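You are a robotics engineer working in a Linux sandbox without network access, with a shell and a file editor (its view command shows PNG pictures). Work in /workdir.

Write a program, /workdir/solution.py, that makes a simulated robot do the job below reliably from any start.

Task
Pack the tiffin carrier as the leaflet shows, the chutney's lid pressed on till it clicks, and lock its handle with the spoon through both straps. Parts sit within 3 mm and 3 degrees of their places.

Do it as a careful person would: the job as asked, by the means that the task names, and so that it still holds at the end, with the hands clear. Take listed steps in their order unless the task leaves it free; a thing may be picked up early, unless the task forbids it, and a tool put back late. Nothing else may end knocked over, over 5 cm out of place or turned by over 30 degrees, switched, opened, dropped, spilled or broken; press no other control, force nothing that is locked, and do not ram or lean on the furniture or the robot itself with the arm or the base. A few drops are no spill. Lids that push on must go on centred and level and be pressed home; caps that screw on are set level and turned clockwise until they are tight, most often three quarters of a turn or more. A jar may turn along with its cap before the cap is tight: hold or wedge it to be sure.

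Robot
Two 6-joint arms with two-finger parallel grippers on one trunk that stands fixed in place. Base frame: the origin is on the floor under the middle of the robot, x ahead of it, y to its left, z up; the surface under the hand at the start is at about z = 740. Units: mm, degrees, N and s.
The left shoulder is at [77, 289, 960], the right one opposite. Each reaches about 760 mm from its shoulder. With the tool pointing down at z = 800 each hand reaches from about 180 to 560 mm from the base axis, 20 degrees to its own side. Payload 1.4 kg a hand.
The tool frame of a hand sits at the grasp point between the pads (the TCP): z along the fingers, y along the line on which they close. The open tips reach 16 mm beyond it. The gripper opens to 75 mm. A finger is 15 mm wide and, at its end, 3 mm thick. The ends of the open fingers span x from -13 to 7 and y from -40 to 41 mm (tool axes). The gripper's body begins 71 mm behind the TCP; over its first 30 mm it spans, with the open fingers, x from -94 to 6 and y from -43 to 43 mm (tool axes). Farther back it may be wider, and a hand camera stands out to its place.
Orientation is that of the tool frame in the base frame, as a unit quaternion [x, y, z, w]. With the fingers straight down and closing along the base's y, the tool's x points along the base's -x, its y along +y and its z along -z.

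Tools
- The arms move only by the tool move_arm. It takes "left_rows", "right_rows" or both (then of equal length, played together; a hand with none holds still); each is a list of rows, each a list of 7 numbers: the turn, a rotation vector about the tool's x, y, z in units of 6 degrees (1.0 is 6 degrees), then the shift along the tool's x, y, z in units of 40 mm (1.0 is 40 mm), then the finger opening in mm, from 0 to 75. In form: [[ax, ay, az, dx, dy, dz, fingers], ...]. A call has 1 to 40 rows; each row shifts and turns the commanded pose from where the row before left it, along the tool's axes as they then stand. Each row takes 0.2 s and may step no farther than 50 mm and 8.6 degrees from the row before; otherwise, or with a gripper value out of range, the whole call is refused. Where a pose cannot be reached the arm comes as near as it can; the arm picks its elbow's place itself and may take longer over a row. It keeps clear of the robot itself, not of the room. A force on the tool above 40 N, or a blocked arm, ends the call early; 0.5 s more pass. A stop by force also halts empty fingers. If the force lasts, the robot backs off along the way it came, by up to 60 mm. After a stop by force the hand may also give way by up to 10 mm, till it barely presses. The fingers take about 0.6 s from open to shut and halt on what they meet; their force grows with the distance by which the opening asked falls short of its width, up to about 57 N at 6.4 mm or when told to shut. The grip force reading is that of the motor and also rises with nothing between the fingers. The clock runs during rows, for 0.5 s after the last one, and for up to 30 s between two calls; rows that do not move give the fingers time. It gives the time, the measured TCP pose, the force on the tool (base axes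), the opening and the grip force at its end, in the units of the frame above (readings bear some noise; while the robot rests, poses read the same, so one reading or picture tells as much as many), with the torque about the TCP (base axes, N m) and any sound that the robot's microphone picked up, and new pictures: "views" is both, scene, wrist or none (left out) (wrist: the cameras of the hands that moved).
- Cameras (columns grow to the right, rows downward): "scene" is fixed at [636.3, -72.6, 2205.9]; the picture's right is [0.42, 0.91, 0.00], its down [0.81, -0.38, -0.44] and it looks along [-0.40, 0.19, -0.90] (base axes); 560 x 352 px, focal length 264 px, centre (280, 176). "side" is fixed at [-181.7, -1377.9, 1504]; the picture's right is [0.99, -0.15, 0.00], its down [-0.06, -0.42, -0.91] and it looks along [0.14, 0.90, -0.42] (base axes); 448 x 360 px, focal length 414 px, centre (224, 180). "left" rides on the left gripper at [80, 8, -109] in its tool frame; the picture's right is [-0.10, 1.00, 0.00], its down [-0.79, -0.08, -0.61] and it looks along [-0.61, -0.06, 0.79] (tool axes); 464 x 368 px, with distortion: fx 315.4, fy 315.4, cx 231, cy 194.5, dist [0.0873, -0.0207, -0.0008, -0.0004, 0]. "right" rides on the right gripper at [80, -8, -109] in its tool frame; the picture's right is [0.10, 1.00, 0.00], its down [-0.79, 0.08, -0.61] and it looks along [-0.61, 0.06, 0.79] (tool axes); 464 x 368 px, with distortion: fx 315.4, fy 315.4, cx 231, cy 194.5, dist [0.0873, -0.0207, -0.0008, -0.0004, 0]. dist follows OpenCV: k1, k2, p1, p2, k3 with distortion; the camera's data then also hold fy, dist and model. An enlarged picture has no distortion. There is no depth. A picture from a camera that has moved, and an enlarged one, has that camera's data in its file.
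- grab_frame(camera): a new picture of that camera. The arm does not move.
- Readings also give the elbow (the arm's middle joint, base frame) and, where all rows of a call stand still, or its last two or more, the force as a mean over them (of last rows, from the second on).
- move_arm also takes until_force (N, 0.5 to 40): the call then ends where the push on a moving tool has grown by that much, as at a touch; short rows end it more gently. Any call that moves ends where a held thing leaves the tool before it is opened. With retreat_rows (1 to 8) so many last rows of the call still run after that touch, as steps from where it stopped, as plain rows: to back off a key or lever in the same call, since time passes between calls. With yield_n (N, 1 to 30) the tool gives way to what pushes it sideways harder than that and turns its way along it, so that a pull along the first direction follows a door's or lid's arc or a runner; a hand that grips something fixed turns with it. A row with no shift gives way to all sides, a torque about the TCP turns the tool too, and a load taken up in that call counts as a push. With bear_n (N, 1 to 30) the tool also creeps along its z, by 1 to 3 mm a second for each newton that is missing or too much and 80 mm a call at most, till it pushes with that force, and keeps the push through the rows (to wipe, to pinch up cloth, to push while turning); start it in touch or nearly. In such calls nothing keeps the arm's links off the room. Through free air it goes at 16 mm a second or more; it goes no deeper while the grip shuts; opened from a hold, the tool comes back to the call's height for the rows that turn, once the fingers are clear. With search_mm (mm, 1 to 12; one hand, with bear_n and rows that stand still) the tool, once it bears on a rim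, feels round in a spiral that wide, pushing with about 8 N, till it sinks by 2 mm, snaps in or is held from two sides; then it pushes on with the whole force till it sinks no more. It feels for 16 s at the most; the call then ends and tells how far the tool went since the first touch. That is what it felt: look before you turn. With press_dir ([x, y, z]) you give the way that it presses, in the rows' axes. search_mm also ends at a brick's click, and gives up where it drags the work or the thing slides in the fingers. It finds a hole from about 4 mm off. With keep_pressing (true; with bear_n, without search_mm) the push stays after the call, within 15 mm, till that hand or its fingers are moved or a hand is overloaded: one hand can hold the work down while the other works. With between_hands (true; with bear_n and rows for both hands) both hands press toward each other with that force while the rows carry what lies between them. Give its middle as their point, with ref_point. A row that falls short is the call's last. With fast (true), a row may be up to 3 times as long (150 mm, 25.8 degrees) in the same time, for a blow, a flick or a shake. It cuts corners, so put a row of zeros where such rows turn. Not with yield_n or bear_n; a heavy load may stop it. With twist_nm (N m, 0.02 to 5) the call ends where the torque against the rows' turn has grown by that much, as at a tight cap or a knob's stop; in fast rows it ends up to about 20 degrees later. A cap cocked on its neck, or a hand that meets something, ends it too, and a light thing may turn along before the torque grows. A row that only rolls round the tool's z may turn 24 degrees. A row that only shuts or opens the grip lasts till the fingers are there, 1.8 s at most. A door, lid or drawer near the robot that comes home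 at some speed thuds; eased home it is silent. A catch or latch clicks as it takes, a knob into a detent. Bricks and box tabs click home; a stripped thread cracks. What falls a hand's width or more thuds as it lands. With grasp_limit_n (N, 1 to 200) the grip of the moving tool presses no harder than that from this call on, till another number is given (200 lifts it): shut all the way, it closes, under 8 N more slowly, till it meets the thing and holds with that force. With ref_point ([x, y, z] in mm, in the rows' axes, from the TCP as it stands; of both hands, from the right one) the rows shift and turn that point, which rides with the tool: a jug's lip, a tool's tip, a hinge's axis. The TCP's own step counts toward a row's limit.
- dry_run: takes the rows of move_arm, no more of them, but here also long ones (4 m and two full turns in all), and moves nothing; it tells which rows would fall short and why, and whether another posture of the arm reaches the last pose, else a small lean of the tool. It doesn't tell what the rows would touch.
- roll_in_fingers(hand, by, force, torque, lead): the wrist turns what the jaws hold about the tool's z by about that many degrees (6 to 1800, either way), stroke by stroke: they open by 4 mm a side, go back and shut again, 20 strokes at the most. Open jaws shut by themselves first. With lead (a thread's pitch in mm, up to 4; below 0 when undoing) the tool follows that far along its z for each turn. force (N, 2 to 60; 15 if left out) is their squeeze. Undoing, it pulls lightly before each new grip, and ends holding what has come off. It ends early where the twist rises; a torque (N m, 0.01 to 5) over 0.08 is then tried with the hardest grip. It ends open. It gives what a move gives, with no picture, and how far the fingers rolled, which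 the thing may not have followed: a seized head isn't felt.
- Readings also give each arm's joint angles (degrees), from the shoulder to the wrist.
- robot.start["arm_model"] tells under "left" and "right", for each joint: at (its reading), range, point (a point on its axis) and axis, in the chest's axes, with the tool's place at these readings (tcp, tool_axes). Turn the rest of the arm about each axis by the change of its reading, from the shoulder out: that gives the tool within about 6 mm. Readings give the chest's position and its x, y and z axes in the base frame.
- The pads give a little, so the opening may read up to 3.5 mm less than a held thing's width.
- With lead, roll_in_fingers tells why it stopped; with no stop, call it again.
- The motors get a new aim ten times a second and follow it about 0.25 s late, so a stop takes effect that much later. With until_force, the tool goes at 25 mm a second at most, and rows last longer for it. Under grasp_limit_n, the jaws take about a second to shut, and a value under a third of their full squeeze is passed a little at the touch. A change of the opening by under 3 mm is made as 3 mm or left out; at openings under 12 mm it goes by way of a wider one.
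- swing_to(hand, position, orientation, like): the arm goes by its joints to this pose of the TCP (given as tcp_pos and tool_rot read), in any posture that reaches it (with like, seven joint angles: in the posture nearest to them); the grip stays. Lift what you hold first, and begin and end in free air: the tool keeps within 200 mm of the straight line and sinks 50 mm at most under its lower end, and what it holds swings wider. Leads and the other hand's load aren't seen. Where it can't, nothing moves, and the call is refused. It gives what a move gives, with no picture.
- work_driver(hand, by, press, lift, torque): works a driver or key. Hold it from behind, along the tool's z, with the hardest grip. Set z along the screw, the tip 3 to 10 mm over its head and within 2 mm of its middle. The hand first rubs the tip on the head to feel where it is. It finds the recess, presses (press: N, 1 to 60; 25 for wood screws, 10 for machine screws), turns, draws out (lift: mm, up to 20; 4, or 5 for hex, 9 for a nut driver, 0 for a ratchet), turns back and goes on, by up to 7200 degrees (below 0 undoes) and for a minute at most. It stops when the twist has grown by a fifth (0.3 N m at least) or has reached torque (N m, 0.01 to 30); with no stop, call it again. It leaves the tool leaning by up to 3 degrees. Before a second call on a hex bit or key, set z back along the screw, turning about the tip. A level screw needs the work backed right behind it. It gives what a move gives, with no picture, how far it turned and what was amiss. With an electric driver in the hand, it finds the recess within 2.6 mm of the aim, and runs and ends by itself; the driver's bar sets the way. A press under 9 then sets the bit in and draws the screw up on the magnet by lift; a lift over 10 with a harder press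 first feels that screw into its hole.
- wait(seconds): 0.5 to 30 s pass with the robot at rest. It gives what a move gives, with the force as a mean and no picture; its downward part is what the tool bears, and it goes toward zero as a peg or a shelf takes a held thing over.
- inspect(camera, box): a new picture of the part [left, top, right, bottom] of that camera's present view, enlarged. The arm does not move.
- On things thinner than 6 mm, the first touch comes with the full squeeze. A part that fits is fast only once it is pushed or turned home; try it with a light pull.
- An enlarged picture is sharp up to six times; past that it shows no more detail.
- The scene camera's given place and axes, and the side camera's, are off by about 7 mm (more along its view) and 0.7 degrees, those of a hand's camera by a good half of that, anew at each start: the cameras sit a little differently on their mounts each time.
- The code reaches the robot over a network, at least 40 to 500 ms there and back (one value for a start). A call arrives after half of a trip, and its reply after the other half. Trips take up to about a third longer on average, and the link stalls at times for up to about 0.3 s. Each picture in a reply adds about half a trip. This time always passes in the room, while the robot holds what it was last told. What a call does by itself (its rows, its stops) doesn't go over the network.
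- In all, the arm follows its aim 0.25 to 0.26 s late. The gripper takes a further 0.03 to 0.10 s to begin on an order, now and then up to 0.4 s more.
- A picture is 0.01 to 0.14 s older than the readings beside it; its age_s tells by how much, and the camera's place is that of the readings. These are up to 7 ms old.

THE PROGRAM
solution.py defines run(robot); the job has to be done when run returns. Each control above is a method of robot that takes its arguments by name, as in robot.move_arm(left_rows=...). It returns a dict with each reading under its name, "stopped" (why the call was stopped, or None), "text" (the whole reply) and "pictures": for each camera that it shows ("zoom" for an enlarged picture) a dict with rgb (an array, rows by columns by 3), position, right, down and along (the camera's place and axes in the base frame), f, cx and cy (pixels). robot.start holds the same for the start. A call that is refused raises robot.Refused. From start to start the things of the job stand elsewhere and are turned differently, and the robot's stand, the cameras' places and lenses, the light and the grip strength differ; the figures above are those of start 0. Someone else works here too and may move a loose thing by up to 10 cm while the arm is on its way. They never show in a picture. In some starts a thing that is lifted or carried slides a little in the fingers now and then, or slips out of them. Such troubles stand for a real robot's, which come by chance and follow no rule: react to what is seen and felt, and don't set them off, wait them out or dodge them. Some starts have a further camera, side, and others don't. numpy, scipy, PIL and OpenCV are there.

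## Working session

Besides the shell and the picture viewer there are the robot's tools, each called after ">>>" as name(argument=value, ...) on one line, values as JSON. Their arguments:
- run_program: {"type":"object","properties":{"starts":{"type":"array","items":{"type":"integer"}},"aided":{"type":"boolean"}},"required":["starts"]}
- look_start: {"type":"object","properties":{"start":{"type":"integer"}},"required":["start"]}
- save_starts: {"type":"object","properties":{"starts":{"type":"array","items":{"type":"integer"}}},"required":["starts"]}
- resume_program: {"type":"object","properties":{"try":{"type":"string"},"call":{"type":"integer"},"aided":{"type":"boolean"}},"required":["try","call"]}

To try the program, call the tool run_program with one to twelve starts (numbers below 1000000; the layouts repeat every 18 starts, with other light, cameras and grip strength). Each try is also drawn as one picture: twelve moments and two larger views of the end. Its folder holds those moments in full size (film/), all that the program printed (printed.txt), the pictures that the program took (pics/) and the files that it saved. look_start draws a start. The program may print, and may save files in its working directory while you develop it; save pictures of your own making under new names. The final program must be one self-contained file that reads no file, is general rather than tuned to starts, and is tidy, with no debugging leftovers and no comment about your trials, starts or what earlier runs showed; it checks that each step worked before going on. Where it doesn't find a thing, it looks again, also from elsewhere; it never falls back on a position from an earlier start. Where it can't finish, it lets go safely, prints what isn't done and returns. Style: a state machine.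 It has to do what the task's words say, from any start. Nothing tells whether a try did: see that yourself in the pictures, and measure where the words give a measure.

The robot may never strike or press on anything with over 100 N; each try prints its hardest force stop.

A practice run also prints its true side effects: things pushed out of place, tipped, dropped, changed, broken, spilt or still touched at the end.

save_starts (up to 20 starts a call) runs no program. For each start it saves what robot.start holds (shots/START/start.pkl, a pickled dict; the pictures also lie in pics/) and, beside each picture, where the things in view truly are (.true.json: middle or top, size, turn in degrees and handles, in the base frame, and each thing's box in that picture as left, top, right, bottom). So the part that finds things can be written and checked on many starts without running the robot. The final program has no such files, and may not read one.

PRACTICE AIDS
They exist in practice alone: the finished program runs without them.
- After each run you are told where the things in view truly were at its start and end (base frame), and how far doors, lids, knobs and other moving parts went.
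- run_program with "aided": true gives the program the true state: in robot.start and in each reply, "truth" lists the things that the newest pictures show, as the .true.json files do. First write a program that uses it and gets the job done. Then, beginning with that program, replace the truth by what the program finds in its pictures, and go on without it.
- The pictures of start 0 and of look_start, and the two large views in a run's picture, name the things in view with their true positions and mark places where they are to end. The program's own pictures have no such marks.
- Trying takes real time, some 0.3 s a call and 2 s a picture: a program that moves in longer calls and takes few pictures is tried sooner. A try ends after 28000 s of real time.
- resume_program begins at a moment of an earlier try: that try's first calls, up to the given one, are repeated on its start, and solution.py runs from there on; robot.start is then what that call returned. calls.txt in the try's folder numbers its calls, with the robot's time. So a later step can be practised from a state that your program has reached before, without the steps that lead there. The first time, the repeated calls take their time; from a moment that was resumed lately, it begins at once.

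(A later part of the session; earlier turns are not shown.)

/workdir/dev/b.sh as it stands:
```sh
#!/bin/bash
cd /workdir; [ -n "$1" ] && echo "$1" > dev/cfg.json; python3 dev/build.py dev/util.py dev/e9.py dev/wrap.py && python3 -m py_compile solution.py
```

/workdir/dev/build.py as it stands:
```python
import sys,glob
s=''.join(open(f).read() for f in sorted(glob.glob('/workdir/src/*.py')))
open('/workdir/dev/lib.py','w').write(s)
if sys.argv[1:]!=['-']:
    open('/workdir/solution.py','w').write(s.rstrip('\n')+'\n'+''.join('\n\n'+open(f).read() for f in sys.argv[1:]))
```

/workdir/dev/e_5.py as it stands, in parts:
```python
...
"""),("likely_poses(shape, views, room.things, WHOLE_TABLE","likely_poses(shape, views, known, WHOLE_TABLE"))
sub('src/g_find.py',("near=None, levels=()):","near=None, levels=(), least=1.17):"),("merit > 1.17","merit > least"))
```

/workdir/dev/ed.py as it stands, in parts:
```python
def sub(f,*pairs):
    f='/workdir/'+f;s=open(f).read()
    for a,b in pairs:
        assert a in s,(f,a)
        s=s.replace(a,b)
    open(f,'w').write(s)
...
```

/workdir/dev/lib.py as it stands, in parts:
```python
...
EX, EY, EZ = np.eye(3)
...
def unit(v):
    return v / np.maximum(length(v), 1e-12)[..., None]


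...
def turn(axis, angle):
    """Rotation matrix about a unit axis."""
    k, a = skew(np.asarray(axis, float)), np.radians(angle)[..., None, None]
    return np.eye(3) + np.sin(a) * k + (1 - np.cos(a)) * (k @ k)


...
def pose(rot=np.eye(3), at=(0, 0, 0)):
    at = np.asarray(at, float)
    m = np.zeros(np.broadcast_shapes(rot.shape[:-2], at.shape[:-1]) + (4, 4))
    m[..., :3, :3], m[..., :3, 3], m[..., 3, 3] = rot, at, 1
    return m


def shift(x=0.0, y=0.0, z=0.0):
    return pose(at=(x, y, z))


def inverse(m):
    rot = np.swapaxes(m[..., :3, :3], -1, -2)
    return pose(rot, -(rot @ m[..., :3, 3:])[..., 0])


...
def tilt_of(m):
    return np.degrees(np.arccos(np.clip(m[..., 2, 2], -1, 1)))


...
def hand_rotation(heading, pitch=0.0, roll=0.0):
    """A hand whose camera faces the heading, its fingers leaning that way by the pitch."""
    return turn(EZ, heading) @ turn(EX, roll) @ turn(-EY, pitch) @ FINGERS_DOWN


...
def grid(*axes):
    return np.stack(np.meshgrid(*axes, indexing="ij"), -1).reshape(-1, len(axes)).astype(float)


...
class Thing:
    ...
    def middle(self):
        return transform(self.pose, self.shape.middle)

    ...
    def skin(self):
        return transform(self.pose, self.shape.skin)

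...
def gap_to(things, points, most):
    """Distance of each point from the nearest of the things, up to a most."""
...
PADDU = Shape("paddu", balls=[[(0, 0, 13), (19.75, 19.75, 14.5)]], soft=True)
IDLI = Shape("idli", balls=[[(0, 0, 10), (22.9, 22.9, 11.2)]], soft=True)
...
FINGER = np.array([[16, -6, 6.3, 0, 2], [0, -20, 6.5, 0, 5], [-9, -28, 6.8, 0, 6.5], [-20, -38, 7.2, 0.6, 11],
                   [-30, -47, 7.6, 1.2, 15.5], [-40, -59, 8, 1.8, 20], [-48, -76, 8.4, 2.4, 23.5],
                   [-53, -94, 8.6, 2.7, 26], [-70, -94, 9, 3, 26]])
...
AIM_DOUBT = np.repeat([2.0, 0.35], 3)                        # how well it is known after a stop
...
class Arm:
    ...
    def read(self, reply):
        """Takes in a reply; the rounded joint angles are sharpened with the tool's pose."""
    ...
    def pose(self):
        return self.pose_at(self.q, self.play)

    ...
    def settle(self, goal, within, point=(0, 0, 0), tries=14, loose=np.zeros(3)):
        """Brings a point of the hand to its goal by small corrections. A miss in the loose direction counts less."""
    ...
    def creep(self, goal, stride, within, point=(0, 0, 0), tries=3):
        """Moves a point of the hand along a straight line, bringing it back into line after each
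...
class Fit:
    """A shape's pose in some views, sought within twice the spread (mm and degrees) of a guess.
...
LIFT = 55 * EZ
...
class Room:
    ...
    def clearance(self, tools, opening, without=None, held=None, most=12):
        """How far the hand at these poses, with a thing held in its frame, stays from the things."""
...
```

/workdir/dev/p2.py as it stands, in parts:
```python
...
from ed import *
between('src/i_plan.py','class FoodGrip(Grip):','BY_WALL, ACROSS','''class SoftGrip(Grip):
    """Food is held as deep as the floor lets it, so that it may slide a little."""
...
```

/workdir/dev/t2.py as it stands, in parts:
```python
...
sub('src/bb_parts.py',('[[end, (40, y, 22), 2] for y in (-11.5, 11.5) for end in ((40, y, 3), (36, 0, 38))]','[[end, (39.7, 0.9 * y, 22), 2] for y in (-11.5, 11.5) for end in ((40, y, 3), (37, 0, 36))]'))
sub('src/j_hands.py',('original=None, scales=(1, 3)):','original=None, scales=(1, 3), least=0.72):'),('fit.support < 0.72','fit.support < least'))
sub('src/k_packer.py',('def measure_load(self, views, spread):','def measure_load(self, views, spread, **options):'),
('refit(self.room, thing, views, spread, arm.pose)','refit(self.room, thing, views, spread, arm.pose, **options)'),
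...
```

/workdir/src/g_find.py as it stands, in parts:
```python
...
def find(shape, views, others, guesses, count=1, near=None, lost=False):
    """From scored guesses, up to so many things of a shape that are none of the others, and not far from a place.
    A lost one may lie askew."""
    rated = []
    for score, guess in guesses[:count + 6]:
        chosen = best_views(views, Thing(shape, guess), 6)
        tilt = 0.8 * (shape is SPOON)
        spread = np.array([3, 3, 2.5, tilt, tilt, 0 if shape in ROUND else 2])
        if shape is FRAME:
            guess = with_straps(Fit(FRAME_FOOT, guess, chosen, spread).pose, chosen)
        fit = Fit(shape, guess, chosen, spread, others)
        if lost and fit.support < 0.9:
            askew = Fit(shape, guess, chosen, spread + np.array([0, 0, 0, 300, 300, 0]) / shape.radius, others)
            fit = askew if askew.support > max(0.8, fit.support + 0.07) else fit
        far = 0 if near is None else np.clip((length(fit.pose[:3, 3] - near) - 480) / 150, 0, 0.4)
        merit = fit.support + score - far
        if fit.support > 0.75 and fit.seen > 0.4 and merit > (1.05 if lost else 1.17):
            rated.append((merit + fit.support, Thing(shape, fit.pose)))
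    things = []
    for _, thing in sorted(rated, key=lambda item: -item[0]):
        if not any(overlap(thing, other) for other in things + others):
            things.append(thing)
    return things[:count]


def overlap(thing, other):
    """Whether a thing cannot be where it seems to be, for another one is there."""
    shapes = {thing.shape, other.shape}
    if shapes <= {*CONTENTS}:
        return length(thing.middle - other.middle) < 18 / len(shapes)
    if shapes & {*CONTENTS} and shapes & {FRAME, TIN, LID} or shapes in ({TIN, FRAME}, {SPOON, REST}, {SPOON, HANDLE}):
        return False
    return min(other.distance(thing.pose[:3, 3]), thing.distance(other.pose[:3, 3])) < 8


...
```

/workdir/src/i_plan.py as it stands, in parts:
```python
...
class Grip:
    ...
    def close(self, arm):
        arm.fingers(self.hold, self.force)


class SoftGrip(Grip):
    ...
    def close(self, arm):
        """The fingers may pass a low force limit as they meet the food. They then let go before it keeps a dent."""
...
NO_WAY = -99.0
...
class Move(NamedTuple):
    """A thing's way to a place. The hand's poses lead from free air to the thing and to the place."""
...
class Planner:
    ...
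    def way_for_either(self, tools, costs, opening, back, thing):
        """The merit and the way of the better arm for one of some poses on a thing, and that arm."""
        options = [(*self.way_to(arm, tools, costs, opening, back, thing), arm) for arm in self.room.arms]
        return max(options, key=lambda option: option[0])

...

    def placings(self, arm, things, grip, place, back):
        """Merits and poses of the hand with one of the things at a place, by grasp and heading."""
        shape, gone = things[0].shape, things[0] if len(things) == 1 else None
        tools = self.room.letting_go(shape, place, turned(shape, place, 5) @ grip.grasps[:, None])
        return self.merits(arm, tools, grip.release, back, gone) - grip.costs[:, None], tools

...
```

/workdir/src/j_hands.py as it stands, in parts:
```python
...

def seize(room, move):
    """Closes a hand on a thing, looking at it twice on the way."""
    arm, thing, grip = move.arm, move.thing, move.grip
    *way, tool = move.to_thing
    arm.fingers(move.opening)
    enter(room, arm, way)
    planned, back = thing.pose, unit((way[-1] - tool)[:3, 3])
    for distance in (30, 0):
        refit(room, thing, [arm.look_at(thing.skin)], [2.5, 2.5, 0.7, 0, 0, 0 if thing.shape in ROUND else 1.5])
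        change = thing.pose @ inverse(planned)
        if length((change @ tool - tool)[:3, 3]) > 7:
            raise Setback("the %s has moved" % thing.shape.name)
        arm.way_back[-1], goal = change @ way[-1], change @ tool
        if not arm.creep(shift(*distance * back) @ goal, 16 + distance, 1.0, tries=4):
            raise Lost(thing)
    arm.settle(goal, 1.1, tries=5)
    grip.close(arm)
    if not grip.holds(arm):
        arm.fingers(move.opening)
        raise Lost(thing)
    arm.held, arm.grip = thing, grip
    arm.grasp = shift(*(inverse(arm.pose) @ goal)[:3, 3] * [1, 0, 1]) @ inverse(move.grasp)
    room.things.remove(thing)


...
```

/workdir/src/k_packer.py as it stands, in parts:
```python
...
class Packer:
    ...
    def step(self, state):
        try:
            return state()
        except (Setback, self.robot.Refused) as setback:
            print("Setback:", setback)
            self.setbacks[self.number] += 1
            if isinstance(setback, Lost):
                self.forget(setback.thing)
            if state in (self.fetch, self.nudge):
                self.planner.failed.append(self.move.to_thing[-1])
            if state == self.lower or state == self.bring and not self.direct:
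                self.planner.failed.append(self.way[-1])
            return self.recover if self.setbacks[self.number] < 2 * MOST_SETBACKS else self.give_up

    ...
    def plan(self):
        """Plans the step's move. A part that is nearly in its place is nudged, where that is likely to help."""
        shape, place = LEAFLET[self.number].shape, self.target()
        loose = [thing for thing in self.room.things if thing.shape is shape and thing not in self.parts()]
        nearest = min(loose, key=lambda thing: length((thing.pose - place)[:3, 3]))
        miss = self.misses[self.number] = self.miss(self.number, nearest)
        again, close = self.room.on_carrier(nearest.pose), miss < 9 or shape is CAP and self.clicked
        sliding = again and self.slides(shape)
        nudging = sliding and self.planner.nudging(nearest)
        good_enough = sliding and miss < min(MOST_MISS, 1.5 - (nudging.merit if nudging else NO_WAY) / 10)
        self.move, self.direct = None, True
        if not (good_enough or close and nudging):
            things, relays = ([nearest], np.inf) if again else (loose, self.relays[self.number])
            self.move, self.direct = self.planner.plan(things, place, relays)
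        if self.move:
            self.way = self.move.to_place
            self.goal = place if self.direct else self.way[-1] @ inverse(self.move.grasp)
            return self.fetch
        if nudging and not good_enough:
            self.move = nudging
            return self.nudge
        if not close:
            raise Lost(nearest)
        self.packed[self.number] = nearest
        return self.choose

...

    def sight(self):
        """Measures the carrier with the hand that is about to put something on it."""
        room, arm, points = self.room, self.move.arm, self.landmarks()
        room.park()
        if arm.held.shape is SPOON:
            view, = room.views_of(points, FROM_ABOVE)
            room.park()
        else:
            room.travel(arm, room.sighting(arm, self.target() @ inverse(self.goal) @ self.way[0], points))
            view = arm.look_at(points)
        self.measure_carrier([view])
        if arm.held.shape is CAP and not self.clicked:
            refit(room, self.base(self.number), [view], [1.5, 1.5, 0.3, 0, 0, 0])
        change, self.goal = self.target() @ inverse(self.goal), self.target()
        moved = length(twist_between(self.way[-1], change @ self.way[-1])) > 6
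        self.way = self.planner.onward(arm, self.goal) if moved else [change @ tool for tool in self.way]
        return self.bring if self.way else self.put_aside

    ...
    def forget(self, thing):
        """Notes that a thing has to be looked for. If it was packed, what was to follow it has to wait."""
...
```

```bash
cd /workdir && cat dev/e9.py; sed -n 1,200p src/b_shapes.py | head -135; grep -n "PADDU\|IDLI\|LADDU" src/bb_parts.py; awk '$1>250 && $1<300 {printf "%s:%s:%s ", $1,$2,substr($4,1,4)}' runs/059_start114/calls.txt
```

```text
def run(robot):
    import json,glob,time
    cfg=json.load(open('/workdir/dev/cfg.json'))
    for c in cfg.get('among',[]):
        p,_=load_state(sorted(glob.glob('/workdir/runs/%s*/state%04d*'%tuple(c[:2])),key=os.path.getmtime)[0],robot)
        if all(np.abs(np.subtract(a.reply[a.side+'_tcp_pos'],robot.start[a.side+'_tcp_pos'])).max()<3 for a in p.arms) and abs(p.arms[0].reply['time']-robot.start['time'])<60: cfg['resume']=c[:2];cfg.update(*c[2:])
    if 'resume' in cfg:
        p,name=load_state(sorted(glob.glob('/workdir/runs/%s*/state%04d*'%tuple(cfg['resume'])),key=os.path.getmtime)[0],robot);state=getattr(p,cfg.get('state',name));CALL0[0]=cfg['resume'][1]
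        p.__dict__.setdefault('misses',{n:0 for n in p.packed});p.planner.__dict__.setdefault('failed',[]);p.room.__dict__.setdefault('left_edge',0)
        for a in p.arms:
            a.__dict__.setdefault('grip',None)
            if a.doubt.ndim==3: a.lag,a.load,a.doubt=FRICTION_LAG.copy(),0.,np.diag(np.r_[AIM_DOUBT,np.full(6,.06),0]**2)
        exec(cfg.get('exec',''))
    else:
        p=Packer(robot);state=p.survey
        if cfg.get('scene'):
            s=next(s for s in(0,3,4,7,8,11,13,17) if pickle.load(open(f'/workdir/shots/{s}/start.pkl','rb'))['left_tcp_pos']==robot.start['left_tcp_pos'])
            load_scene(p.arms,p.room,s);p.room.park();state=p.orient
    while state:
        n=state.__name__;QUIET[0]=n=='survey'
        p.survey_views=p.survey_views if not p.room.frame else []
        dump_state((p,n),'state%04d_%s.pkl'%(CALL0[0]+len(CALLS),n),robot)
        if n=='choose' and len(p.packed)>=cfg.get('upto',99) or sum(p.setbacks.values())>cfg.get('setbacks',99): break
        if n in('fetch','nudge'): m=p.move;note('== '+('MOVE' if n=='fetch' else 'NUDGE'),p.number,m.thing.shape.name,m.arm.side[0],hpr(m.to_thing[-1]),hpr(m.to_place[-1]),'m%.1f'%m.merit,'' if p.direct else 'RELAY')
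        else: note('--',n,round(time.process_time()),__import__('resource').getrusage(0).ru_maxrss//1000)
        t=p.unchecked;state=p.step(state)
        if n=='check' and state==p.choose: note('== PLACED' if p.number in p.packed else '!! OFF',transform(inverse(p.place(p.number)),t.pose[:3,3]),'t%.1f'%tilt_of(t.pose),[k for k in range(p.number) if k not in p.packed] or '')
def hpr(T):
    h,r,p=Rotation.from_matrix(T[:3,:3]@FINGERS_DOWN).as_euler('ZXY',degrees=True);return '%d,%d,%d'%(round(h),round(-p),round(r))
# ----------------------------------------------------------------------------------------------
# Shapes: solids for clearances and outlines for finding things. Origins are under their middles.
# ----------------------------------------------------------------------------------------------

def around(count):
    angles = np.linspace(0, 2 * np.pi, count, endpoint=False)
    return np.c_[np.cos(angles), np.sin(angles), np.zeros(count)]


def along(a, b, spacing):
    count = max(1, round(length(np.subtract(b, a)) / spacing))
    return np.linspace(a, b, 2 * count + 1)[1::2]


def beyond(*excess):
    """Signed distance from a solid, given how far a point lies outside it along each of its axes."""
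    return np.sqrt(sum(np.maximum(e, 0) ** 2 for e in excess)) + np.minimum(reduce(np.maximum, excess), 0)


class Shape:
    """rings: (inner radius, outer radius, foot, top); boxes: (corner, corner); rods: (end, end,
    radius); balls, a little flat below and above: (middle, radii). Sharp edges are circles:
    (radius, height) and lines: corners."""

    def __init__(self, name, rings=(), boxes=(), rods=(), balls=(), circles=(), lines=(), spacing=4, soft=False):
        self.name, self.rings, self.soft = name, rings, soft
        self.boxes = [np.sort(np.array(box, float), axis=0) for box in boxes]
        self.rods = [(np.array(a, float), np.array(b, float), radius) for a, b, radius in rods]
        self.balls = [np.array(ball, float) for ball in balls]
        self.edges = []
        for radius, z in circles:
            spokes = around(int(32 + radius))
            self.edges.append((radius * spokes + z * EZ, np.cross(EZ, spokes)))
        for a, b in (pair for line in lines for pair in itertools.pairwise(np.array(line, float))):
            self.edges.append((along(a, b, spacing * np.clip(length(b - a) / 40, 0.4, 2)), unit(b - a)))
        skin = [outer * around(int(8 + outer)) + z * EZ for _, outer, foot, top in rings
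                for z in np.linspace(top, foot, 1 + int((top - foot + 12) / 18))]
        skin += [(inner or outer / 2) * around(int(8 + 2.5 * inner)) + top * EZ for inner, outer, _, top in rings]
        skin += [grid(*(np.linspace(a, b, 2 + int((b - a) / 9)) for a, b in box.T)) for box in self.boxes]
        skin += [along(a, b, 8) + radius * way for a, b, radius in self.rods for way in (EY, -EY, EZ)]
        globe = np.vstack([np.cos(a) * around(int(1 + 27 * np.cos(a))) + np.sin(a) * EZ
                           for a in np.radians([-90, -40, 0, 18, 36, 54, 72])])
        self.skin = np.vstack(skin + [middle + radii * globe for middle, radii in self.balls])
        self.middle = (self.skin.min(0) + self.skin.max(0)) / 2
        self.size, self.top = length(self.skin - self.middle).max(), self.skin[:, 2].max()
        self.radius = length(self.skin[:, :2]).max()

    def distance(self, points):
        """Signed distance of points from the solid."""
        x, y, z = np.moveaxis(points, -1, 0)
        r, gaps = np.hypot(x, y), []
        for inner, outer, foot, top in self.rings:
            gaps.append(beyond(np.maximum((inner or -outer) - r, r - outer), np.maximum(foot - z, z - top)))
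        for box in self.boxes:
            gaps.append(beyond(*(np.maximum(a - v, v - b) for v, (a, b) in zip((x, y, z), box.T))))
        for a, b, radius in self.rods:
            way = unit(b - a)
            s = (points - a) @ way
            gaps.append(beyond(length(points - a - s[..., None] * way) - radius, np.maximum(-s, s - length(b - a))))
        for middle, radii in self.balls:
            scaled = (points - middle) / radii + 1e-9
            level = length(scaled)
            gaps.append(level * (level - 1) / length(scaled / radii))
        return np.min(gaps, axis=0)

    def outline(self, eye):
        """Points on the edges and silhouettes as seen from the eye, with their tangents."""
        parts = list(self.edges)
        for a, b, radius in self.rods:
            side = radius * unit(np.cross(b - a, eye - a))
            parts += [(along(a, b, 4) + way * side, unit(b - a)) for way in (1, -1)]
        for middle, radii in self.balls:
            toward = (eye - middle) / radii
            far, first = length(toward), unit(np.cross(toward, [1, 0.01, 0]))
            spokes = around(64)[:, :2] @ [first, np.cross(toward / far, first)]
            rim = toward / far**2 + np.sqrt(1 - far**-2) * spokes
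            tangents, flat = np.cross(toward, spokes), middle[2] / radii[2]
            cut = np.abs(rim[:, 2]) > flat
            rim[cut] = np.c_[np.sqrt(1 - flat**2) * unit(rim[cut, :2]), flat * np.sign(rim[cut, 2])]
            tangents[cut] = np.cross(EZ, rim[cut])
            parts.append((middle + radii * rim, unit(radii * tangents)))
        return np.vstack([p for p, _ in parts]), np.vstack([t + 0 * p for p, t in parts])


def both_ends(items):
    """Corners or ends of items at +x, and their mirror images at -x."""
    return [[np.multiply(p, [way, 1, 1]) if np.ndim(p) else p for p in item] for way in (1, -1) for item in items]


class Thing:
    """A shape at a pose."""

    def __init__(self, shape, at):
        self.shape, self.pose = shape, at

    @property
    def middle(self):
        return transform(self.pose, self.shape.middle)

    @property
    def skin(self):
        return transform(self.pose, self.shape.skin)

    def distance(self, points):
        return self.shape.distance((points - self.pose[:3, 3]) @ self.pose[:3, :3])


def gap_to(things, points, most):
    """Distance of each point from the nearest of the things, up to a most."""
    gaps = np.full(points.shape[:-1], float(most))
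    squares = np.einsum("...i,...i", points, points)
    for thing in things:
        middle = thing.middle
        near = squares - 2 * points @ middle + middle @ middle < (thing.shape.size + most) ** 2
        if near.any():
            gaps[near] = np.minimum(gaps[near], thing.distance(points[near]))
    return gaps


def in_sight(things, points, eye):
    """Which points the eye sees past the things."""
    ways, ends = unit(eye - points), length(eye - points)
    gone, clear = np.full(ends.shape, 0.6), np.ones(ends.shape, bool)
    for count in range(36):
        going = clear & (gone < ends)
        gaps = gap_to(things, (points + gone[..., None] * ways)[going], 40)
        clear[going] = gaps > -0.12
        gone[going] += np.maximum(gaps + 0.3, 0.6 + 0.03 * count)
    return clear


24:PADDU = Shape("paddu", balls=[[(0, 0, 13), (19.75, 19.75, 14.5)]], soft=True)
25:IDLI = Shape("idli", balls=[[(0, 0, 10), (22.9, 22.9, 11.2)]], soft=True)
26:LADDU = Shape("laddu", balls=[[(0, 0, 15), (16.7, 16.7, 16.7)]], soft=True)
251:565.0:move 252:569.5:move 253:571.9:move 254:572.0:insp 255:574.2:move 256:575.4:move 257:575.5:insp 258:577.2:move 259:578.5:move 260:579.7:move 261:580.9:move 262:582.1:move 263:583.9:move 264:585.7:move 265:588.7:move 266:590.3:move 267:597.1:move 268:597.2:insp 269:603.5:move 270:603.6:insp 271:609.5:move 272:609.6:insp 273:615.7:move 274:620.9:move 275:631.2:move 276:631.2:grab 277:636.1:move 278:636.2:grab 279:639.0:move 280:639.1:grab 281:640.9:move 282:641.0:grab 283:641.2:grab 284:644.8:move 285:644.9:grab 286:650.2:move 287:650.3:grab 288:653.0:move 289:653.1:grab 290:655.4:move 291:655.5:grab 292:658.2:move 293:658.3:grab 294:661.5:move 295:661.6:grab 296:665.6:move 297:665.7:grab 298:674.5:move 299:676.3:move 
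```

```bash
cd /workdir && sed -n 95,314p src/c_arm.py; sed -n 40,85p src/bb_parts.py
```

```text
        self.mount = self.read_mount.copy()
        self.offsets, self.base_error, self.flex = np.zeros(6), np.zeros(6), FLEX.copy()
        self.play, self.levelling = np.zeros(6), np.eye(4)
        self.aim, self.lag, self.load = self.q.copy(), FRICTION_LAG.copy(), 0.0
        self.doubt = np.diag(np.r_[AIM_DOUBT, np.full(6, 0.06), 0] ** 2)
        self.opening, self.way_back, self.trail = 75.0, [], []
        self.twin, self.held, self.grip, self.grasp = None, None, None, None
        self.read(robot.start)
        self.first_view = View(self, robot.start["pictures"][side])

    # Readings

    def read(self, reply):
        """Takes in a reply; the rounded joint angles are sharpened with the tool's pose."""
        q = np.array(reply[self.side + "_joint angles"])[JOINTS]
        rot = Rotation.from_quat(reply[self.side + "_tool_rot"]).as_matrix()
        tool = pose(rot, reply[self.side + "_tcp_pos"])
        weights = np.array([0.3, 0.3, 0.3, 0.6, 0.6, 0.6])
        jac = self.chain.jacobian(q, tool[:3, 3]) * weights[:, None]
        miss = twist_between(self.chain.forward(q), tool) * weights
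        q = q + np.linalg.solve(jac.T @ jac + np.eye(6), jac.T @ miss)
        self.play = np.clip(self.play - (q - self.q), -GEAR_PLAY, GEAR_PLAY)
        self.q, self.reply = q, reply
        self.width, self.squeeze = reply[self.side + "_gripper_width"], reply[self.side + "_finger_force"]

    def link_angles(self, q, play=0.0):
        """The true angles behind the motors' readings."""
        torques = self.chain.weight_torques(q)
        base = np.linalg.solve(self.chain.jacobian(q, self.chain.points[0]), self.base_error)
        base /= np.maximum(1, np.abs(base).max(-1, keepdims=True) / MOST_BASE_ERROR)
        return q + self.offsets + base + self.flex * torques + DROOP * np.tanh(torques / 0.02) + play

    def pose_at(self, q, play=0.0):
        return self.levelling @ self.chain.forward(self.link_angles(q, play))

    @property
    def pose(self):
        return self.pose_at(self.q, self.play)

    def margin(self, q):
        """Degrees left to the nearest end of a motor's or a link's range, or to a nearly straight elbow."""
        angles, (low, high) = np.array([q, self.link_angles(q)]), self.chain.limits.T
        room = np.minimum(angles - low, high - angles).min((0, -1))
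        return np.nan_to_num(np.minimum(room, (q[..., 2] - 32) / 2), nan=-99)

    def joints_for(self, tool, rounds=5):
        links = self.chain.backward(inverse(self.levelling) @ tool)
        q = links - self.offsets
        for _ in range(rounds):
            q = q + links - self.link_angles(q)
        return q

    # Motion

    def send(self, aims, **options):
        """Plays joint aims as rows of move_arm."""
        tools = self.chain.forward(np.vstack([self.aim, aims]))
        steps = inverse(tools[:-1]) @ tools[1:]
        rows = np.c_[to_rotvec(steps[:, :3, :3]) / 6, steps[:, :3, 3] / 40,
                     np.full(len(steps), self.opening)]
        for first in range(0, len(rows), 40):
            chunk = {self.side + "_rows": rows[first:first + 40].tolist()}
            leaning = "leant on" in self.reply["text"]
            self.read(self.robot.move_arm(**chunk, **options))
            self.twin.read(self.reply)
            self.aim = aims[first:first + 40][-1].copy()
            if self.reply["stopped"] or "out of reach" in self.reply["text"]:
                for arm in (self, self.twin):
                    arm.aim = arm.q.copy()
                    arm.doubt[:6, :6] += np.diag(AIM_DOUBT**2)
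                raise Setback("the %s arm was stopped: %s" % (self.side, self.reply["stopped"] or "out of reach"))
            if "leant on" in self.reply["text"] and not leaning:
                raise Setback("the %s arm touches something" % self.side)
            if self.held and not self.grip.holds(self):
                raise Setback("the %s has slipped out of the fingers" % self.held.shape.name)

    def sag(self, q):
        """Degrees by which each joint gives way for a newton of load."""
        return np.degrees(self.chain.jacobian(q, self.chain.forward(q)[:3, 3])[2]) / 1000 / STIFFNESS

    def jitter(self):
        """Covariance of where the joints come to rest after a move."""
        by_aim = np.linalg.inv(self.chain.jacobian(self.q, self.chain.forward(self.q)[:3, 3])) * AIM_JITTER
        return by_aim @ by_aim.T + 0.08**2 * np.eye(6)

    def follow(self, path):
        """Moves through joint angles, aiming ahead of each moving joint by its friction lag."""
        start = self.q
        moves = np.diff(np.vstack([start, path]), axis=0)
        ways = np.sign(moves) * (np.abs(moves).sum(0) > 0.03)
        lags = self.lag + LOADED_LAG * np.abs(self.chain.weight_torques(path))
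        aims = np.clip(path + ways * lags + self.load * self.sag(path[-1]), *(self.chain.limits + [1, -1]).T)
        aims = in_rows(self.chain, np.vstack([self.aim, aims]))
        self.send(np.vstack([aims, aims[-1] + 0.003, aims[-1]]))
        self.learn(ways[-1], lags[-1], self.q - start)
        self.play = np.where(np.abs(moves[-1]) > 2 * GEAR_PLAY, -GEAR_PLAY * ways[-1], self.play)

    def learn(self, ways, lags, moved):
        """Kalman update, from the joints that were to move, of the commanded pose (which the robot
        does not tell), of the friction lags and of the load."""
        used, sag, jitter = np.flatnonzero(ways), self.sag(self.q), self.jitter()
        by_aim = np.linalg.inv(self.chain.jacobian(self.q, np.array([400, 0, 800])))
        effect = np.c_[by_aim, np.diag(ways), sag]
        self.doubt += np.diag(np.r_[AIM_DOUBT / 35, np.full(6, 0.002), 0] ** 2)
        spread = effect @ self.doubt @ effect.T + jitter
        usual = np.sqrt(np.diag(spread))
        surprise = self.aim - self.q - self.load * sag - ways * (lags - 0.5 * usual * (np.abs(moved) < 0.04))
        if not self.way_back and length((surprise / usual)[used]) > 6:
            self.aim = self.aim - surprise
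            self.doubt[:6, :6] += np.diag(AIM_DOUBT**2)
            return
        gain = self.doubt @ effect[used].T @ np.linalg.inv(spread[np.ix_(used, used)])
        change = gain @ np.clip(surprise, -2 * usual, 2 * usual)[used]
        self.doubt -= gain @ effect[used] @ self.doubt
        self.aim, self.lag, self.load = self.aim - by_aim @ change[:6], self.lag + change[6:12], self.load + change[12]

    def correction(self, miss, point, weights):
        """The joint step against a miss that moves only those joints which are worth their jitter."""
        links, jitter = self.link_angles(self.q), self.jitter()
        gearing = (self.link_angles(self.q + np.eye(6)) - links).T
        jac = weights @ self.chain.jacobian(links, transform(self.pose, point)) @ gearing
        best, step = np.inf, np.zeros(6)
        for used in grid(*[(0, 1)] * 6)[1:]:
            part = jac * used
            candidate = np.linalg.solve(part.T @ part + 1e-3 * np.eye(6), part.T @ miss)
            cost = np.sum((miss - part @ candidate) ** 2) + 0.5 * np.trace(part @ jitter @ part.T)
            if cost < best:
                best, step = cost, candidate
        return step + np.where(step != 0, self.play + GEAR_PLAY * np.sign(step), 0)

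    def settle(self, goal, within, point=(0, 0, 0), tries=14, loose=np.zeros(3)):
        """Brings a point of the hand to its goal by small corrections. A miss in the loose direction counts less."""
        ref, weights = pose(at=point), np.diag([1, 1, 1, 1.2, 1.2, 1.2])
        weights[:3, :3] -= 0.6 * np.outer(loose, loose)
        for attempt in range(tries):
            miss = weights @ twist_between(self.pose @ ref, goal @ ref)
            if max(length(miss[:3]), 0.7 * length(miss[3:])) < within * (1 + 0.04 * attempt):
                break
            self.follow((self.q + self.correction(miss, point, weights))[None])

    def glide(self, goal, step=15.0):
        """Moves the hand along a straight line."""
        start = self.pose
        twist = twist_between(start, goal)
        count = int(max(length(twist[:3]) / step, length(twist[3:]) / 4)) + 1
        path = self.joints_for(nudged(start, np.linspace(0, 1, count + 1)[1:, None] * twist))
        if self.margin(path).min() < -4:
            raise Setback("the %s arm cannot reach there" % self.side)
        travel = path[-1] - self.q - self.play
        still = np.abs(path - self.q - self.play).max(0) < 0.12
        self.follow(np.where(still, self.q, path + GEAR_PLAY * np.sign(travel)))

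    def creep(self, goal, stride, within, point=(0, 0, 0), tries=3):
        """Moves a point of the hand along a straight line, bringing it back into line after each
        stride. False if something bars the way."""
        travel = (goal - self.pose)[:3, 3]
        way = travel / max(length(travel), 8)
        for share in np.linspace(1, 0, int(length(travel) / stride) + 2)[1:]:
            stop = shift(*-share * travel) @ goal
            self.glide(stop, step=5)
            reached = self.pose
            self.settle(stop, within, point, tries, way)
            if min(transform(stop - [reached, self.pose], point) @ way) > 4:
                return False
        return True

    def swing(self, *postures, step=5.0):
        """Moves along straight lines in joint space."""
        self.follow(joint_path([self.q, *postures], step)[1:])

    def bear(self, rest, point, force):
        """From joint angles at which a point of the hand touches something, winds up the joints'
        springs so that the point pushes with a force."""
        jac = self.chain.jacobian(self.link_angles(rest), transform(self.pose_at(rest), point))
        aim = rest + np.degrees(jac[:3]).T @ force / 1000 / STIFFNESS
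        self.send(in_rows(self.chain, np.linspace(self.aim, aim, 6)[[0, 1, 2, 3, 4, 5, 5, 5]]))

    def fingers(self, opening, force=200):
        """Moves the fingers, with the joints' springs let down so that friction holds the arm still."""
        self.opening = float(np.clip(opening, 0, 75))
        for _ in range(3):
            rest = self.q + self.load / 2 * self.sag(self.q)
            with suppress(Setback):
                self.send(in_rows(self.chain, np.array([self.aim] + 5 * [rest])), grasp_limit_n=force)
                break
        self.load = self.doubt[12] = self.doubt[:, 12] = 0.0
        self.doubt[12, 12] = 1.0

    # Camera

    def look(self):
        return View(self, self.robot.grab_frame(camera=self.side)["pictures"][self.side])

    def look_at(self, points):
        """An enlarged picture of some points, with at most four pixels to the millimetre."""
        first, size = self.first_view, np.array(self.first_view.rgb.shape[1::-1])
        local = transform(inverse(self.pose @ self.mount), points)
        pixels = np.clip(first.project(transform(first.pose, local)), 0, size)
        share = max(((np.ptp(pixels, axis=0) + 44) / size).max(), first.focal / (4 * length(local).mean()))
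        half = size * np.clip(share, 0.18, 1) / 2
        middle = np.clip((pixels.min(0) + pixels.max(0)) / 2, half, size - half)
        box = np.rint([*(middle - half), *(middle + half)]).astype(int).tolist()
        return View(self, self.robot.inspect(camera=self.side, box=box)["pictures"]["zoom"])


def joint_path(postures, step):
    parts = [np.asarray(postures[0], float)[None]]
    for a, b in itertools.pairwise(np.asarray(postures, float)):
        parts.append(np.linspace(a, b, int(np.abs(b - a).max() / step) + 2)[1:])
    return np.vstack(parts)


def in_rows(chain, aims):
    """Subdivides joint aims so that no step is too long for a row. The first aim is left out."""
    tools = chain.forward(aims)
    steps = inverse(tools[:-1]) @ tools[1:]
    counts = np.maximum(length(steps[:, :3, 3]) / 42, length(to_rotvec(steps[:, :3, :3])) / 7.5)
    return np.vstack([np.linspace(a, b, int(n) + 2)[1:] for a, b, n in zip(aims, aims[1:], counts)])


REST = Shape("spoon rest", boxes=[[(-49, -18, 0), (49, 18, 4)]] + both_ends([[(49, -20, 0), (59, 20, 15)]]),
             lines=both_ends([rectangle(49, 59, 20, 15)]) + [[(-49, y, 4), (49, y, 4)] for y in (-18, 18)])

STAND_X, STAND_Z = 152, 872
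STAND = Thing(Shape("robot's stand", boxes=[[(-90, -450, 812), (STAND_X, 450, STAND_Z)]],
                    rods=[[(-70, 0, STAND_Z), (-70, 0, 1500), 45]]), np.eye(4))
WRIST = (-44, 0, -171)
PALM = Shape("palm and camera", boxes=[[(-94, -43, -63), (8, 43, -101)], [(-44, -18, -112), (80, 18, -135)]],
             rods=[[(-44, 0, -100), (-44, 0, -200), 33], [(87, -28, -119), (87, 28, -119), 23]])
# Sections of a finger: z, x of its back and front, y of its pad and outside from the pad's end.
FINGER = np.array([[16, -6, 6.3, 0, 2], [0, -20, 6.5, 0, 5], [-9, -28, 6.8, 0, 6.5], [-20, -38, 7.2, 0.6, 11],
                   [-30, -47, 7.6, 1.2, 15.5], [-40, -59, 8, 1.8, 20], [-48, -76, 8.4, 2.4, 23.5],
                   [-53, -94, 8.6, 2.7, 26], [-70, -94, 9, 3, 26]])


def finger_corners(opening):
    """Corners by finger, section and corner."""
    z, back, front, pad, outside = FINGER.T
    corners = np.stack([np.c_[x, y + opening / 2, z] for x, y in
                        [(back, pad), (front, pad), (front, outside), (back, outside)]], 1)
    return np.array([corners, corners * [1, -1, 1]])


class Hand:
    """The shape of a hand in its tool frame."""
    middle, size = np.array([8.0, 0, -92]), 165

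    def __init__(self, opening):
        self.opening = opening

    def distance(self, points):
        x, y, z = np.moveaxis(points, -1, 0)
        back, front, pad, outside = (np.interp(-z, -FINGER[:, 0], column) for column in FINGER.T[1:])
        y = np.abs(y) - self.opening / 2
        fingers = beyond(np.maximum(0.75 * (back - x), x - front), np.maximum(pad - y, 0.95 * (y - outside)),
                         np.maximum(z - FINGER[0, 0], FINGER[-1, 0] - z))
        return np.minimum(fingers, PALM.distance(points))


def hand_points(opening):
    """A coarse cloud of points on the hand."""
    body, wrist = grid([-94, -43, 8], [-43, 0, 43], [-63, -101, -150]), grid([-80, -10], [-35, 35], [-200])
    camera = grid([70, 104], [-28, 28], [-102, -136])
    return np.vstack([body, wrist, camera, finger_corners(opening)[:, [0, 2, 4, 7, 8]].reshape(-1, 3)])
```

```bash
cd /workdir && export OMP_NUM_THREADS=1 OPENBLAS_NUM_THREADS=1 && sed -n 20,119p src/a_geometry.py | grep -A4 "^def " | grep -v '^--\|^$' | cut -c1-130 | head -90
```

```text
def length(v):
    return np.sqrt(np.einsum("...i,...i", v, v))
def unit(v):
    return v / np.maximum(length(v), 1e-12)[..., None]
def skew(v):
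    m = np.zeros(v.shape + (3,))
    m[..., 0, 1], m[..., 0, 2], m[..., 1, 2] = -v[..., 2], v[..., 1], -v[..., 0]
    return m - np.swapaxes(m, -1, -2)
def turn(axis, angle):
    """Rotation matrix about a unit axis."""
    k, a = skew(np.asarray(axis, float)), np.radians(angle)[..., None, None]
    return np.eye(3) + np.sin(a) * k + (1 - np.cos(a)) * (k @ k)
def from_rotvec(v):
    v = np.asarray(v, float)
    return turn(unit(v), length(v))
def to_rotvec(rot):
    return Rotation.from_matrix(rot).as_rotvec(degrees=True)
def pose(rot=np.eye(3), at=(0, 0, 0)):
    at = np.asarray(at, float)
    m = np.zeros(np.broadcast_shapes(rot.shape[:-2], at.shape[:-1]) + (4, 4))
    m[..., :3, :3], m[..., :3, 3], m[..., 3, 3] = rot, at, 1
    return m
def shift(x=0.0, y=0.0, z=0.0):
    return pose(at=(x, y, z))
def inverse(m):
    rot = np.swapaxes(m[..., :3, :3], -1, -2)
    return pose(rot, -(rot @ m[..., :3, 3:])[..., 0])
def transform(m, points):
    points = np.asarray(points, float)
    if points.ndim == 1:
        return m[..., :3, :3] @ points + m[..., :3, 3]
    return points @ np.swapaxes(m[..., :3, :3], -1, -2) + m[..., None, :3, 3]
def nudged(m, twist):
    """The pose shifted by twist[:3] and turned by twist[3:] about its own origin."""
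    return pose(from_rotvec(twist[..., 3:]) @ m[:3, :3], m[:3, 3] + twist[..., :3])
def twist_between(a, b):
    rot = b[..., :3, :3] @ np.swapaxes(a[..., :3, :3], -1, -2)
    return np.concatenate([b[..., :3, 3] - a[..., :3, 3], to_rotvec(rot)], -1)
def heading_of(v):
    return np.degrees(np.arctan2(v[..., 1], v[..., 0]))
def tilt_of(m):
    return np.degrees(np.arccos(np.clip(m[..., 2, 2], -1, 1)))
def upright(at, yaw=0.0):
    return pose(turn(EZ, yaw), at)
def turned_like(at, other):
    """The pose turned about its own z axis to where it is nearest to another."""
    rot = at[:3, :3].T @ other[:3, :3]
    return at @ upright(np.zeros(3), np.degrees(np.arctan2(rot[1, 0] - rot[0, 1], rot[0, 0] + rot[1, 1])))
def hand_rotation(heading, pitch=0.0, roll=0.0):
    """A hand whose camera faces the heading, its fingers leaning that way by the pitch."""
    return turn(EZ, heading) @ turn(EX, roll) @ turn(-EY, pitch) @ FINGERS_DOWN
def thinned(points, most):
    return points[::len(points) // most + 1]
def grid(*axes):
    return np.stack(np.meshgrid(*axes, indexing="ij"), -1).reshape(-1, len(axes)).astype(float)
```

```bash
cd /workdir && export OMP_NUM_THREADS=1 OPENBLAS_NUM_THREADS=1 && python3 - <<'EOF'
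import sys; sys.path.insert(0,'dev')
from ed import *
sub('src/g_find.py',
("""        if lost and fit.support < 0.9:
            askew = Fit(shape, guess, chosen, spread + np.array([0, 0, 0, 300, 300, 0]) / shape.radius, others)
""","""        if lost and fit.support < 0.9:
            spread = spread + np.array([0, 0, 0, 300, 300, 300 * shape.soft]) / shape.radius
            askew = max((Fit(shape, at, chosen, spread, others) for at in [guess, *on_rim(shape, guess)]),
                        key=lambda fit: fit.support)
"""),
('''def overlap(thing, other):''','''def on_rim(shape, flat):
    """The poses in which flat food may roll to a stop."""
    rots = turn(EZ, np.arange(0, 180, 30)) @ turn(EX, 90)
    return flat @ pose(rots, shape.radius * EZ) @ shift(*-shape.middle) if shape in (PADDU, IDLI) else []


def overlap(thing, other):'''))
sub('src/j_hands.py',
('''def seize(room, move):
    """Closes a hand on a thing, looking at it twice on the way."""
    arm, thing, grip = move.arm, move.thing, move.grip
    *way, tool = move.to_thing
''','''def approach(room, move):
    """Brings a hand to a thing, looking at it twice on the way. Tells the pose that the hand is to have there."""
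    arm, thing, (*way, tool) = move.arm, move.thing, move.to_thing
'''),
('''    arm.settle(goal, 1.1, tries=5)
    grip.close(arm)
''','''    arm.settle(goal, 1.1, tries=5)
    return goal


def seize(room, move):
    arm, thing, grip = move.arm, move.thing, move.grip
    goal = approach(room, move)
    grip.close(arm)
'''))
sub('src/i_plan.py',
('''    def placings(self, arm, things, grip, place, back):''','''    def toppling(self, thing):
        """A move, if any, of the shut fingertips past the top of food on its rim, toward its freest side."""
        ways = turn(EZ, np.array([0, 180, 30, -30, 150, 210])) @ unit(thing.pose[:3, 2] * [1, 1, 0])
        others = [other for other in self.room.things if other is not thing]
        push = ways[gap_to(others, thing.middle + np.multiply.outer([12, 25], ways), 18).min(0).argmax()]
        top = np.r_[thing.middle[:2], thing.skin[:, 2].max() - 7]
        *angles, behind = grid(np.arange(0, 360, 10), np.arange(-20, 31, 10), [14, 18, 22]).T
        tools, ends = (pose(hand_rotation(*angles), spot) @ shift(z=-FINGER[0, 0])
                       for spot in (top - np.outer(behind, push), top + 12 * push))
        costs = (angles[1] / 20) ** 2 + behind / 8 + 3 * (tools[:, :3, 0] @ push) ** 2
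        costs -= NO_WAY * (self.room.clearance(ends, 0, thing) < 2)
        merit, way, arm = self.way_for_either(tools, costs, 0, LIFT, None)
        return way and Move(arm, thing, None, 0, None, way, [ends[np.all(tools == way[-1], (1, 2)).argmax()]], merit)

    def placings(self, arm, things, grip, place, back):'''))
sub('src/k_packer.py',
('''        nearest = min(loose, key=''','''        for self.move in filter(None, (self.planner.toppling(thing) for thing in loose if tilt_of(thing.pose) > 60)):
            return self.topple
        nearest = min(loose, key='''),
('''    def sight(self):''','''    def topple(self):
        """Pushes over food that stands on its rim."""
        arm, move = self.move.arm, self.move
        self.placings[self.number] += 1
        start = approach(self.room, move)
        arm.way_back.append(start)
        self.forget(move.thing)
        arm.creep(start @ inverse(move.to_thing[-1]) @ move.to_place[-1], 10, 1)
        return self.recover

    def sight(self):'''),
("if state in (self.fetch, self.nudge):","if state in (self.fetch, self.nudge, self.topple):"))
EOF
sed -i "s/if n in('fetch','nudge')/if n in('fetch','nudge','topple')/; s/'MOVE' if n=='fetch' else 'NUDGE'/'MOVE' if n=='fetch' else n.upper()/" dev/e9.py
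cat dev/wrap.py | head -70; dev/b.sh '{"setbacks":4,"upto":4}'
```

```text
_run=run
CALLS=[];FITS=[];TRACE=open('trace.txt','w')
np.set_printoptions(suppress=True,linewidth=170,precision=1)
import re
CALL0=[0]
import builtins
def print(*a): note('!!',*a)
def note(*a): builtins.print(re.sub(' +',' ',' '.join(map(str,(CALL0[0]+len(CALLS),)+a))).replace('[ ','[').replace(' ]',']').replace('-0. ','0 ').replace('. ',' '),file=TRACE,flush=True)
class Spy:
    def __init__(s,r): s.r=r;s.start=r.start;s.Refused=r.Refused
    def __getattr__(s,n):
        def f(**k):
            o=getattr(s.r,n)(**k);CALLS.append((n,k,{a:b for a,b in o.items() if a!='pictures'}))
            x=[l for l in o['text'].split('\n') if not l.startswith(('left','right','time','chest','taken'))]
            if o['stopped'] or x and n!='inspect': note('!!',n,o['stopped'],x)
            return o
        return f
def hook(cls,name,after):
    old=getattr(cls,name)
    def new(*a,**k):
        r=old(*a,**k);after(r,*a,**k);return r
    setattr(cls,name,new)
def _seen(v,*a,**k): v.n=NV[0];keep(v,'',call=len(CALLS))
hook(Arm,'look',_seen);hook(Arm,'look_at',_seen)
QUIET=[0]
def _fit(r,f,shape,guess,views,spread,others=(),axes=None):
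    if QUIET[0]: return
    ns=[getattr(v,'n',-1) for v in views]
    FITS.append(dict(shape=shape.name,guess=guess,views=ns,spread=spread,others=[(t.shape.name,t.pose) for t in others],axes=axes,parts=[(t.shape.name,t.pose) for t in getattr(shape,"parts",[])],**f.__dict__))
    note('F%d'%(len(FITS)-1),shape.name,ns,f.pose[:3,3],'d',twist_between(guess,f.pose),'sup %.2f seen %.2f'%(f.support,f.seen),f.doubt)
hook(Arm,'bear',lambda r,a,rest,pt,f:note('bear',f[2],transform(a.pose,pt)-transform(a.pose_at(rest),pt),a.q-rest,'F',np.array(a.reply[a.side+'_force'])))
hook(Fit,'__init__',_fit)
hook(Arm,'settle',lambda r,a,g,*x,**k:note('settle',a.side[0],g[:3,3],twist_between(g,a.pose),'F',np.array(a.reply[a.side+'_force'])))
hook(Arm,'fingers',lambda r,a,*x,**k:note('fingers',a.side[0],x,a.width,a.reply[a.side+'_finger_force']))
def run(robot):
    try: _run(Spy(robot))
    finally: save();pickle.dump(CALLS,open('calls.pkl','wb'));pickle.dump(FITS,open('fits.pkl','wb'))
```

>>> run_program(starts=[114])

```text
start 114: the program ran to its end; ended at 892 s after 396 calls; force stops 0; side effects: none; picture: runs/060_start114/film.png
truly, at the start (base frame, mm): carrier frame middle [457.0, 52.0, 824.0], turned 109.0 degrees; tiffin tin middle [252.0, 209.0, 763.0], turned 102.0 degrees; tiffin tin middle [303.0, 388.0, 763.0], turned 78.0 degrees; tiffin tin middle [466.0, 432.0, 763.0], turned 100.0 degrees; shallow tiffin lid middle [406.0, 214.0, 748.0], turned 89.0 degrees; fried paddu dumpling middle [221.0, -131.0, 757.0], turned -81.0 degrees; fried paddu dumpling middle [252.0, -347.0, 755.0], turned 117.0 degrees; fried paddu dumpling middle [372.0, -116.0, 757.0], turned 73.0 degrees; fried paddu dumpling middle [289.0, -93.0, 757.0], turned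 -44.0 degrees; small idli middle [307.0, -204.0, 754.0], turned 67.0 degrees; small idli middle [314.0, -284.0, 754.0], turned 104.0 degrees; small idli middle [557.0, -281.0, 750.0], turned 3.0 degrees; boondi laddu middle [387.0, -198.0, 759.0], turned 178.0 degrees; boondi laddu middle [232.0, -265.0, 759.0], turned 147.0 degrees; chutney cup middle [217.0, 88.0, 754.0], turned 63.0 degrees; carrier handle middle [521.0, 232.0, 763.0], turned -79.0 degrees
truly, at the end (base frame, mm): carrier frame middle [457.0, 52.0, 824.0], turned 110.0 degrees; tiffin tin middle [457.0, 53.0, 767.0], turned -34.0 degrees; tiffin tin middle [293.0, 484.0, 763.0], turned 79.0 degrees; tiffin tin middle [466.0, 432.0, 763.0], turned 100.0 degrees; shallow tiffin lid middle [406.0, 214.0, 748.0], turned 89.0 degrees; fried paddu dumpling middle [221.0, -131.0, 757.0], turned -81.0 degrees; fried paddu dumpling middle [472.0, 83.0, 761.0], turned 89.0 degrees; fried paddu dumpling middle [443.0, 24.0, 761.0], turned 90.0 degrees; fried paddu dumpling middle [429.0, 68.0, 761.0], turned -74.0 degrees; small idli middle [307.0, -204.0, 754.0], turned 67.0 degrees; small idli middle [314.0, -284.0, 754.0], turned 104.0 degrees; small idli middle [557.0, -281.0, 750.0], turned 3.0 degrees; boondi laddu middle [387.0, -198.0, 759.0], turned 178.0 degrees; boondi laddu middle [232.0, -265.0, 759.0], turned 147.0 degrees; chutney cup middle [217.0, 88.0, 754.0], turned 63.0 degrees; carrier handle middle [521.0, 232.0, 763.0], turned -79.0 degrees
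```

```bash
cd /workdir/runs && grep '!!\|==' 060_start114/trace.txt | cut -c1-120; ls 060_start114 | grep state | tr '\n' ' '; echo; for r in 060 059; do awk '$1>205 && $1<250 {printf "%s:%s:%s ", $1,$2,substr($4,1,1)}' ${r}_start114/calls.txt; echo; done
```

```text
102 == MOVE 0 tin l 80,15,0 -85,15,0 m-0.2 
107 !! Setback: the tin is not where it was
117 == MOVE 0 tin l 50,15,0 -85,15,0 m-0.2 
173 == PLACED [-0.3 -0.1 -0.1] t0.5 
175 == MOVE 1 paddu r 30,5,10 -1,5,10 m-4.7 
216 == PLACED [-0.7 1.4 -1.] t0.0 
217 == MOVE 2 paddu l 50,-10,-5 49,-10,-5 m-3.0 
237 !! move_arm stopped in row 8 (left hand): the held thing left the tool; the commanded pose is now the measured one [
237 !! Setback: the left arm was stopped: stopped in row 8 (left hand): the held thing left the tool; the commanded pose
256 !! OFF [-5.3 -2.9 0.] t0.0 
258 == NUDGE 2 paddu l -120,30,5 -120,30,5 m-14.7 
283 !! OFF [-2.9 -1.2 -0.4] t0.0 
284 == NUDGE 2 paddu l -119,30,5 -119,30,5 m-12.6 
314 == PLACED [-0.7 -1 0.6] t0.0 
315 == MOVE 3 paddu r 70,25,10 49,25,10 m-4.5 
365 !! OFF [-2.3 1 0.3] t0.0 
367 == NUDGE 3 paddu r 49,30,10 49,30,10 m-10.1 
396 == PLACED [-1.1 0.8 -0.4] t0.0 
state0000_survey.pkl state0102_choose.pkl state0102_fetch.pkl state0102_orient.pkl state0102_plan.pkl state0107_recover.pkl state0110_choose.pkl state0110_search.pkl state0116_choose.pkl state0117_fetch.pkl state0117_plan.pkl state0131_sight.pkl state0134_bring.pkl state0137_lower.pkl state0160_release.pkl state0169_check.pkl state0169_choose.pkl state0173_choose.pkl state0175_fetch.pkl state0175_plan.pkl state0191_sight.pkl state0193_bring.pkl state0195_lower.pkl state0206_release.pkl state0212_check.pkl state0212_choose.pkl state0216_choose.pkl state0217_fetch.pkl state0217_plan.pkl state0233_sight.pkl state0235_bring.pkl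 state0237_recover.pkl state0246_choose.pkl state0246_search.pkl state0252_check.pkl state0252_choose.pkl state0256_choose.pkl state0258_nudge.pkl state0258_plan.pkl state0274_release.pkl state0279_check.pkl state0279_choose.pkl state0283_choose.pkl state0284_nudge.pkl state0284_plan.pkl state0305_release.pkl state0310_check.pkl state0310_choose.pkl state0314_choose.pkl state0315_fetch.pkl state0315_plan.pkl state0328_sight.pkl state0330_bring.pkl state0333_lower.pkl state0355_release.pkl state0361_check.pkl state0361_choose.pkl state0365_choose.pkl state0367_nudge.pkl state0367_plan.pkl state0387_release.pkl state0392_check.pkl state0392_choose.pkl state0396_choose.pkl 
206:465.8:i 207:467.5:m 208:469.6:m 209:471.6:m 210:473.6:m 211:476.4:m 212:478.0:m 213:481.5:m 214:481.6:i 215:487.3:m 216:487.4:i 217:493.2:m 218:497.4:m 219:503.2:m 220:503.3:i 221:505.8:m 222:507.0:m 223:507.1:i 224:508.8:m 225:510.0:m 226:511.8:m 227:513.0:m 228:514.6:m 229:516.2:m 230:518.0:m 231:520.3:m 232:522.3:m 233:522.4:i 234:526.6:m 235:526.7:i 236:528.1:m 237:530.6:m 238:532.2:m 239:533.9:m 240:535.5:m 241:537.1:m 242:539.3:m 243:541.5:m 244:543.5:m 245:545.7:m 246:547.3:m 247:551.8:m 248:551.9:i 249:558.2:m 
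206:438.8:m 207:442.3:m 208:442.4:i 209:449.6:m 210:449.7:i 211:455.8:m 212:460.9:m 213:465.7:m 214:471.4:m 215:472.6:m 216:472.7:i 217:475.2:m 218:475.3:i 219:477.0:m 220:478.6:m 221:479.8:m 222:481.4:m 223:483.0:m 224:484.8:m 225:487.1:m 226:489.3:m 227:490.7:m 228:490.8:i 229:495.3:m 230:496.9:m 231:498.5:m 232:500.1:m 233:501.7:m 234:503.3:m 235:504.9:m 236:506.7:m 237:510.8:m 238:510.9:i 239:517.2:m 240:517.3:i 241:523.0:m 242:523.1:i 243:530.0:m 244:530.3:i 245:536.5:m 246:536.6:i 247:543.8:m 248:543.9:i 249:552.1:m 
```

```bash
cd /workdir && python3 - <<'EOF'
import json
json.dump({"resume":["060_start114",246],"setbacks":6,"upto":3,"exec":"for a in p.arms:\n a.read(robot.start);a.aim=a.q.copy();a.trail=[];a.doubt[:6,:6]+=np.diag(AIM_DOUBT**2)"},open('dev/cfg.json','w'))
EOF
dev/b.sh
```

```text
(no output)
```

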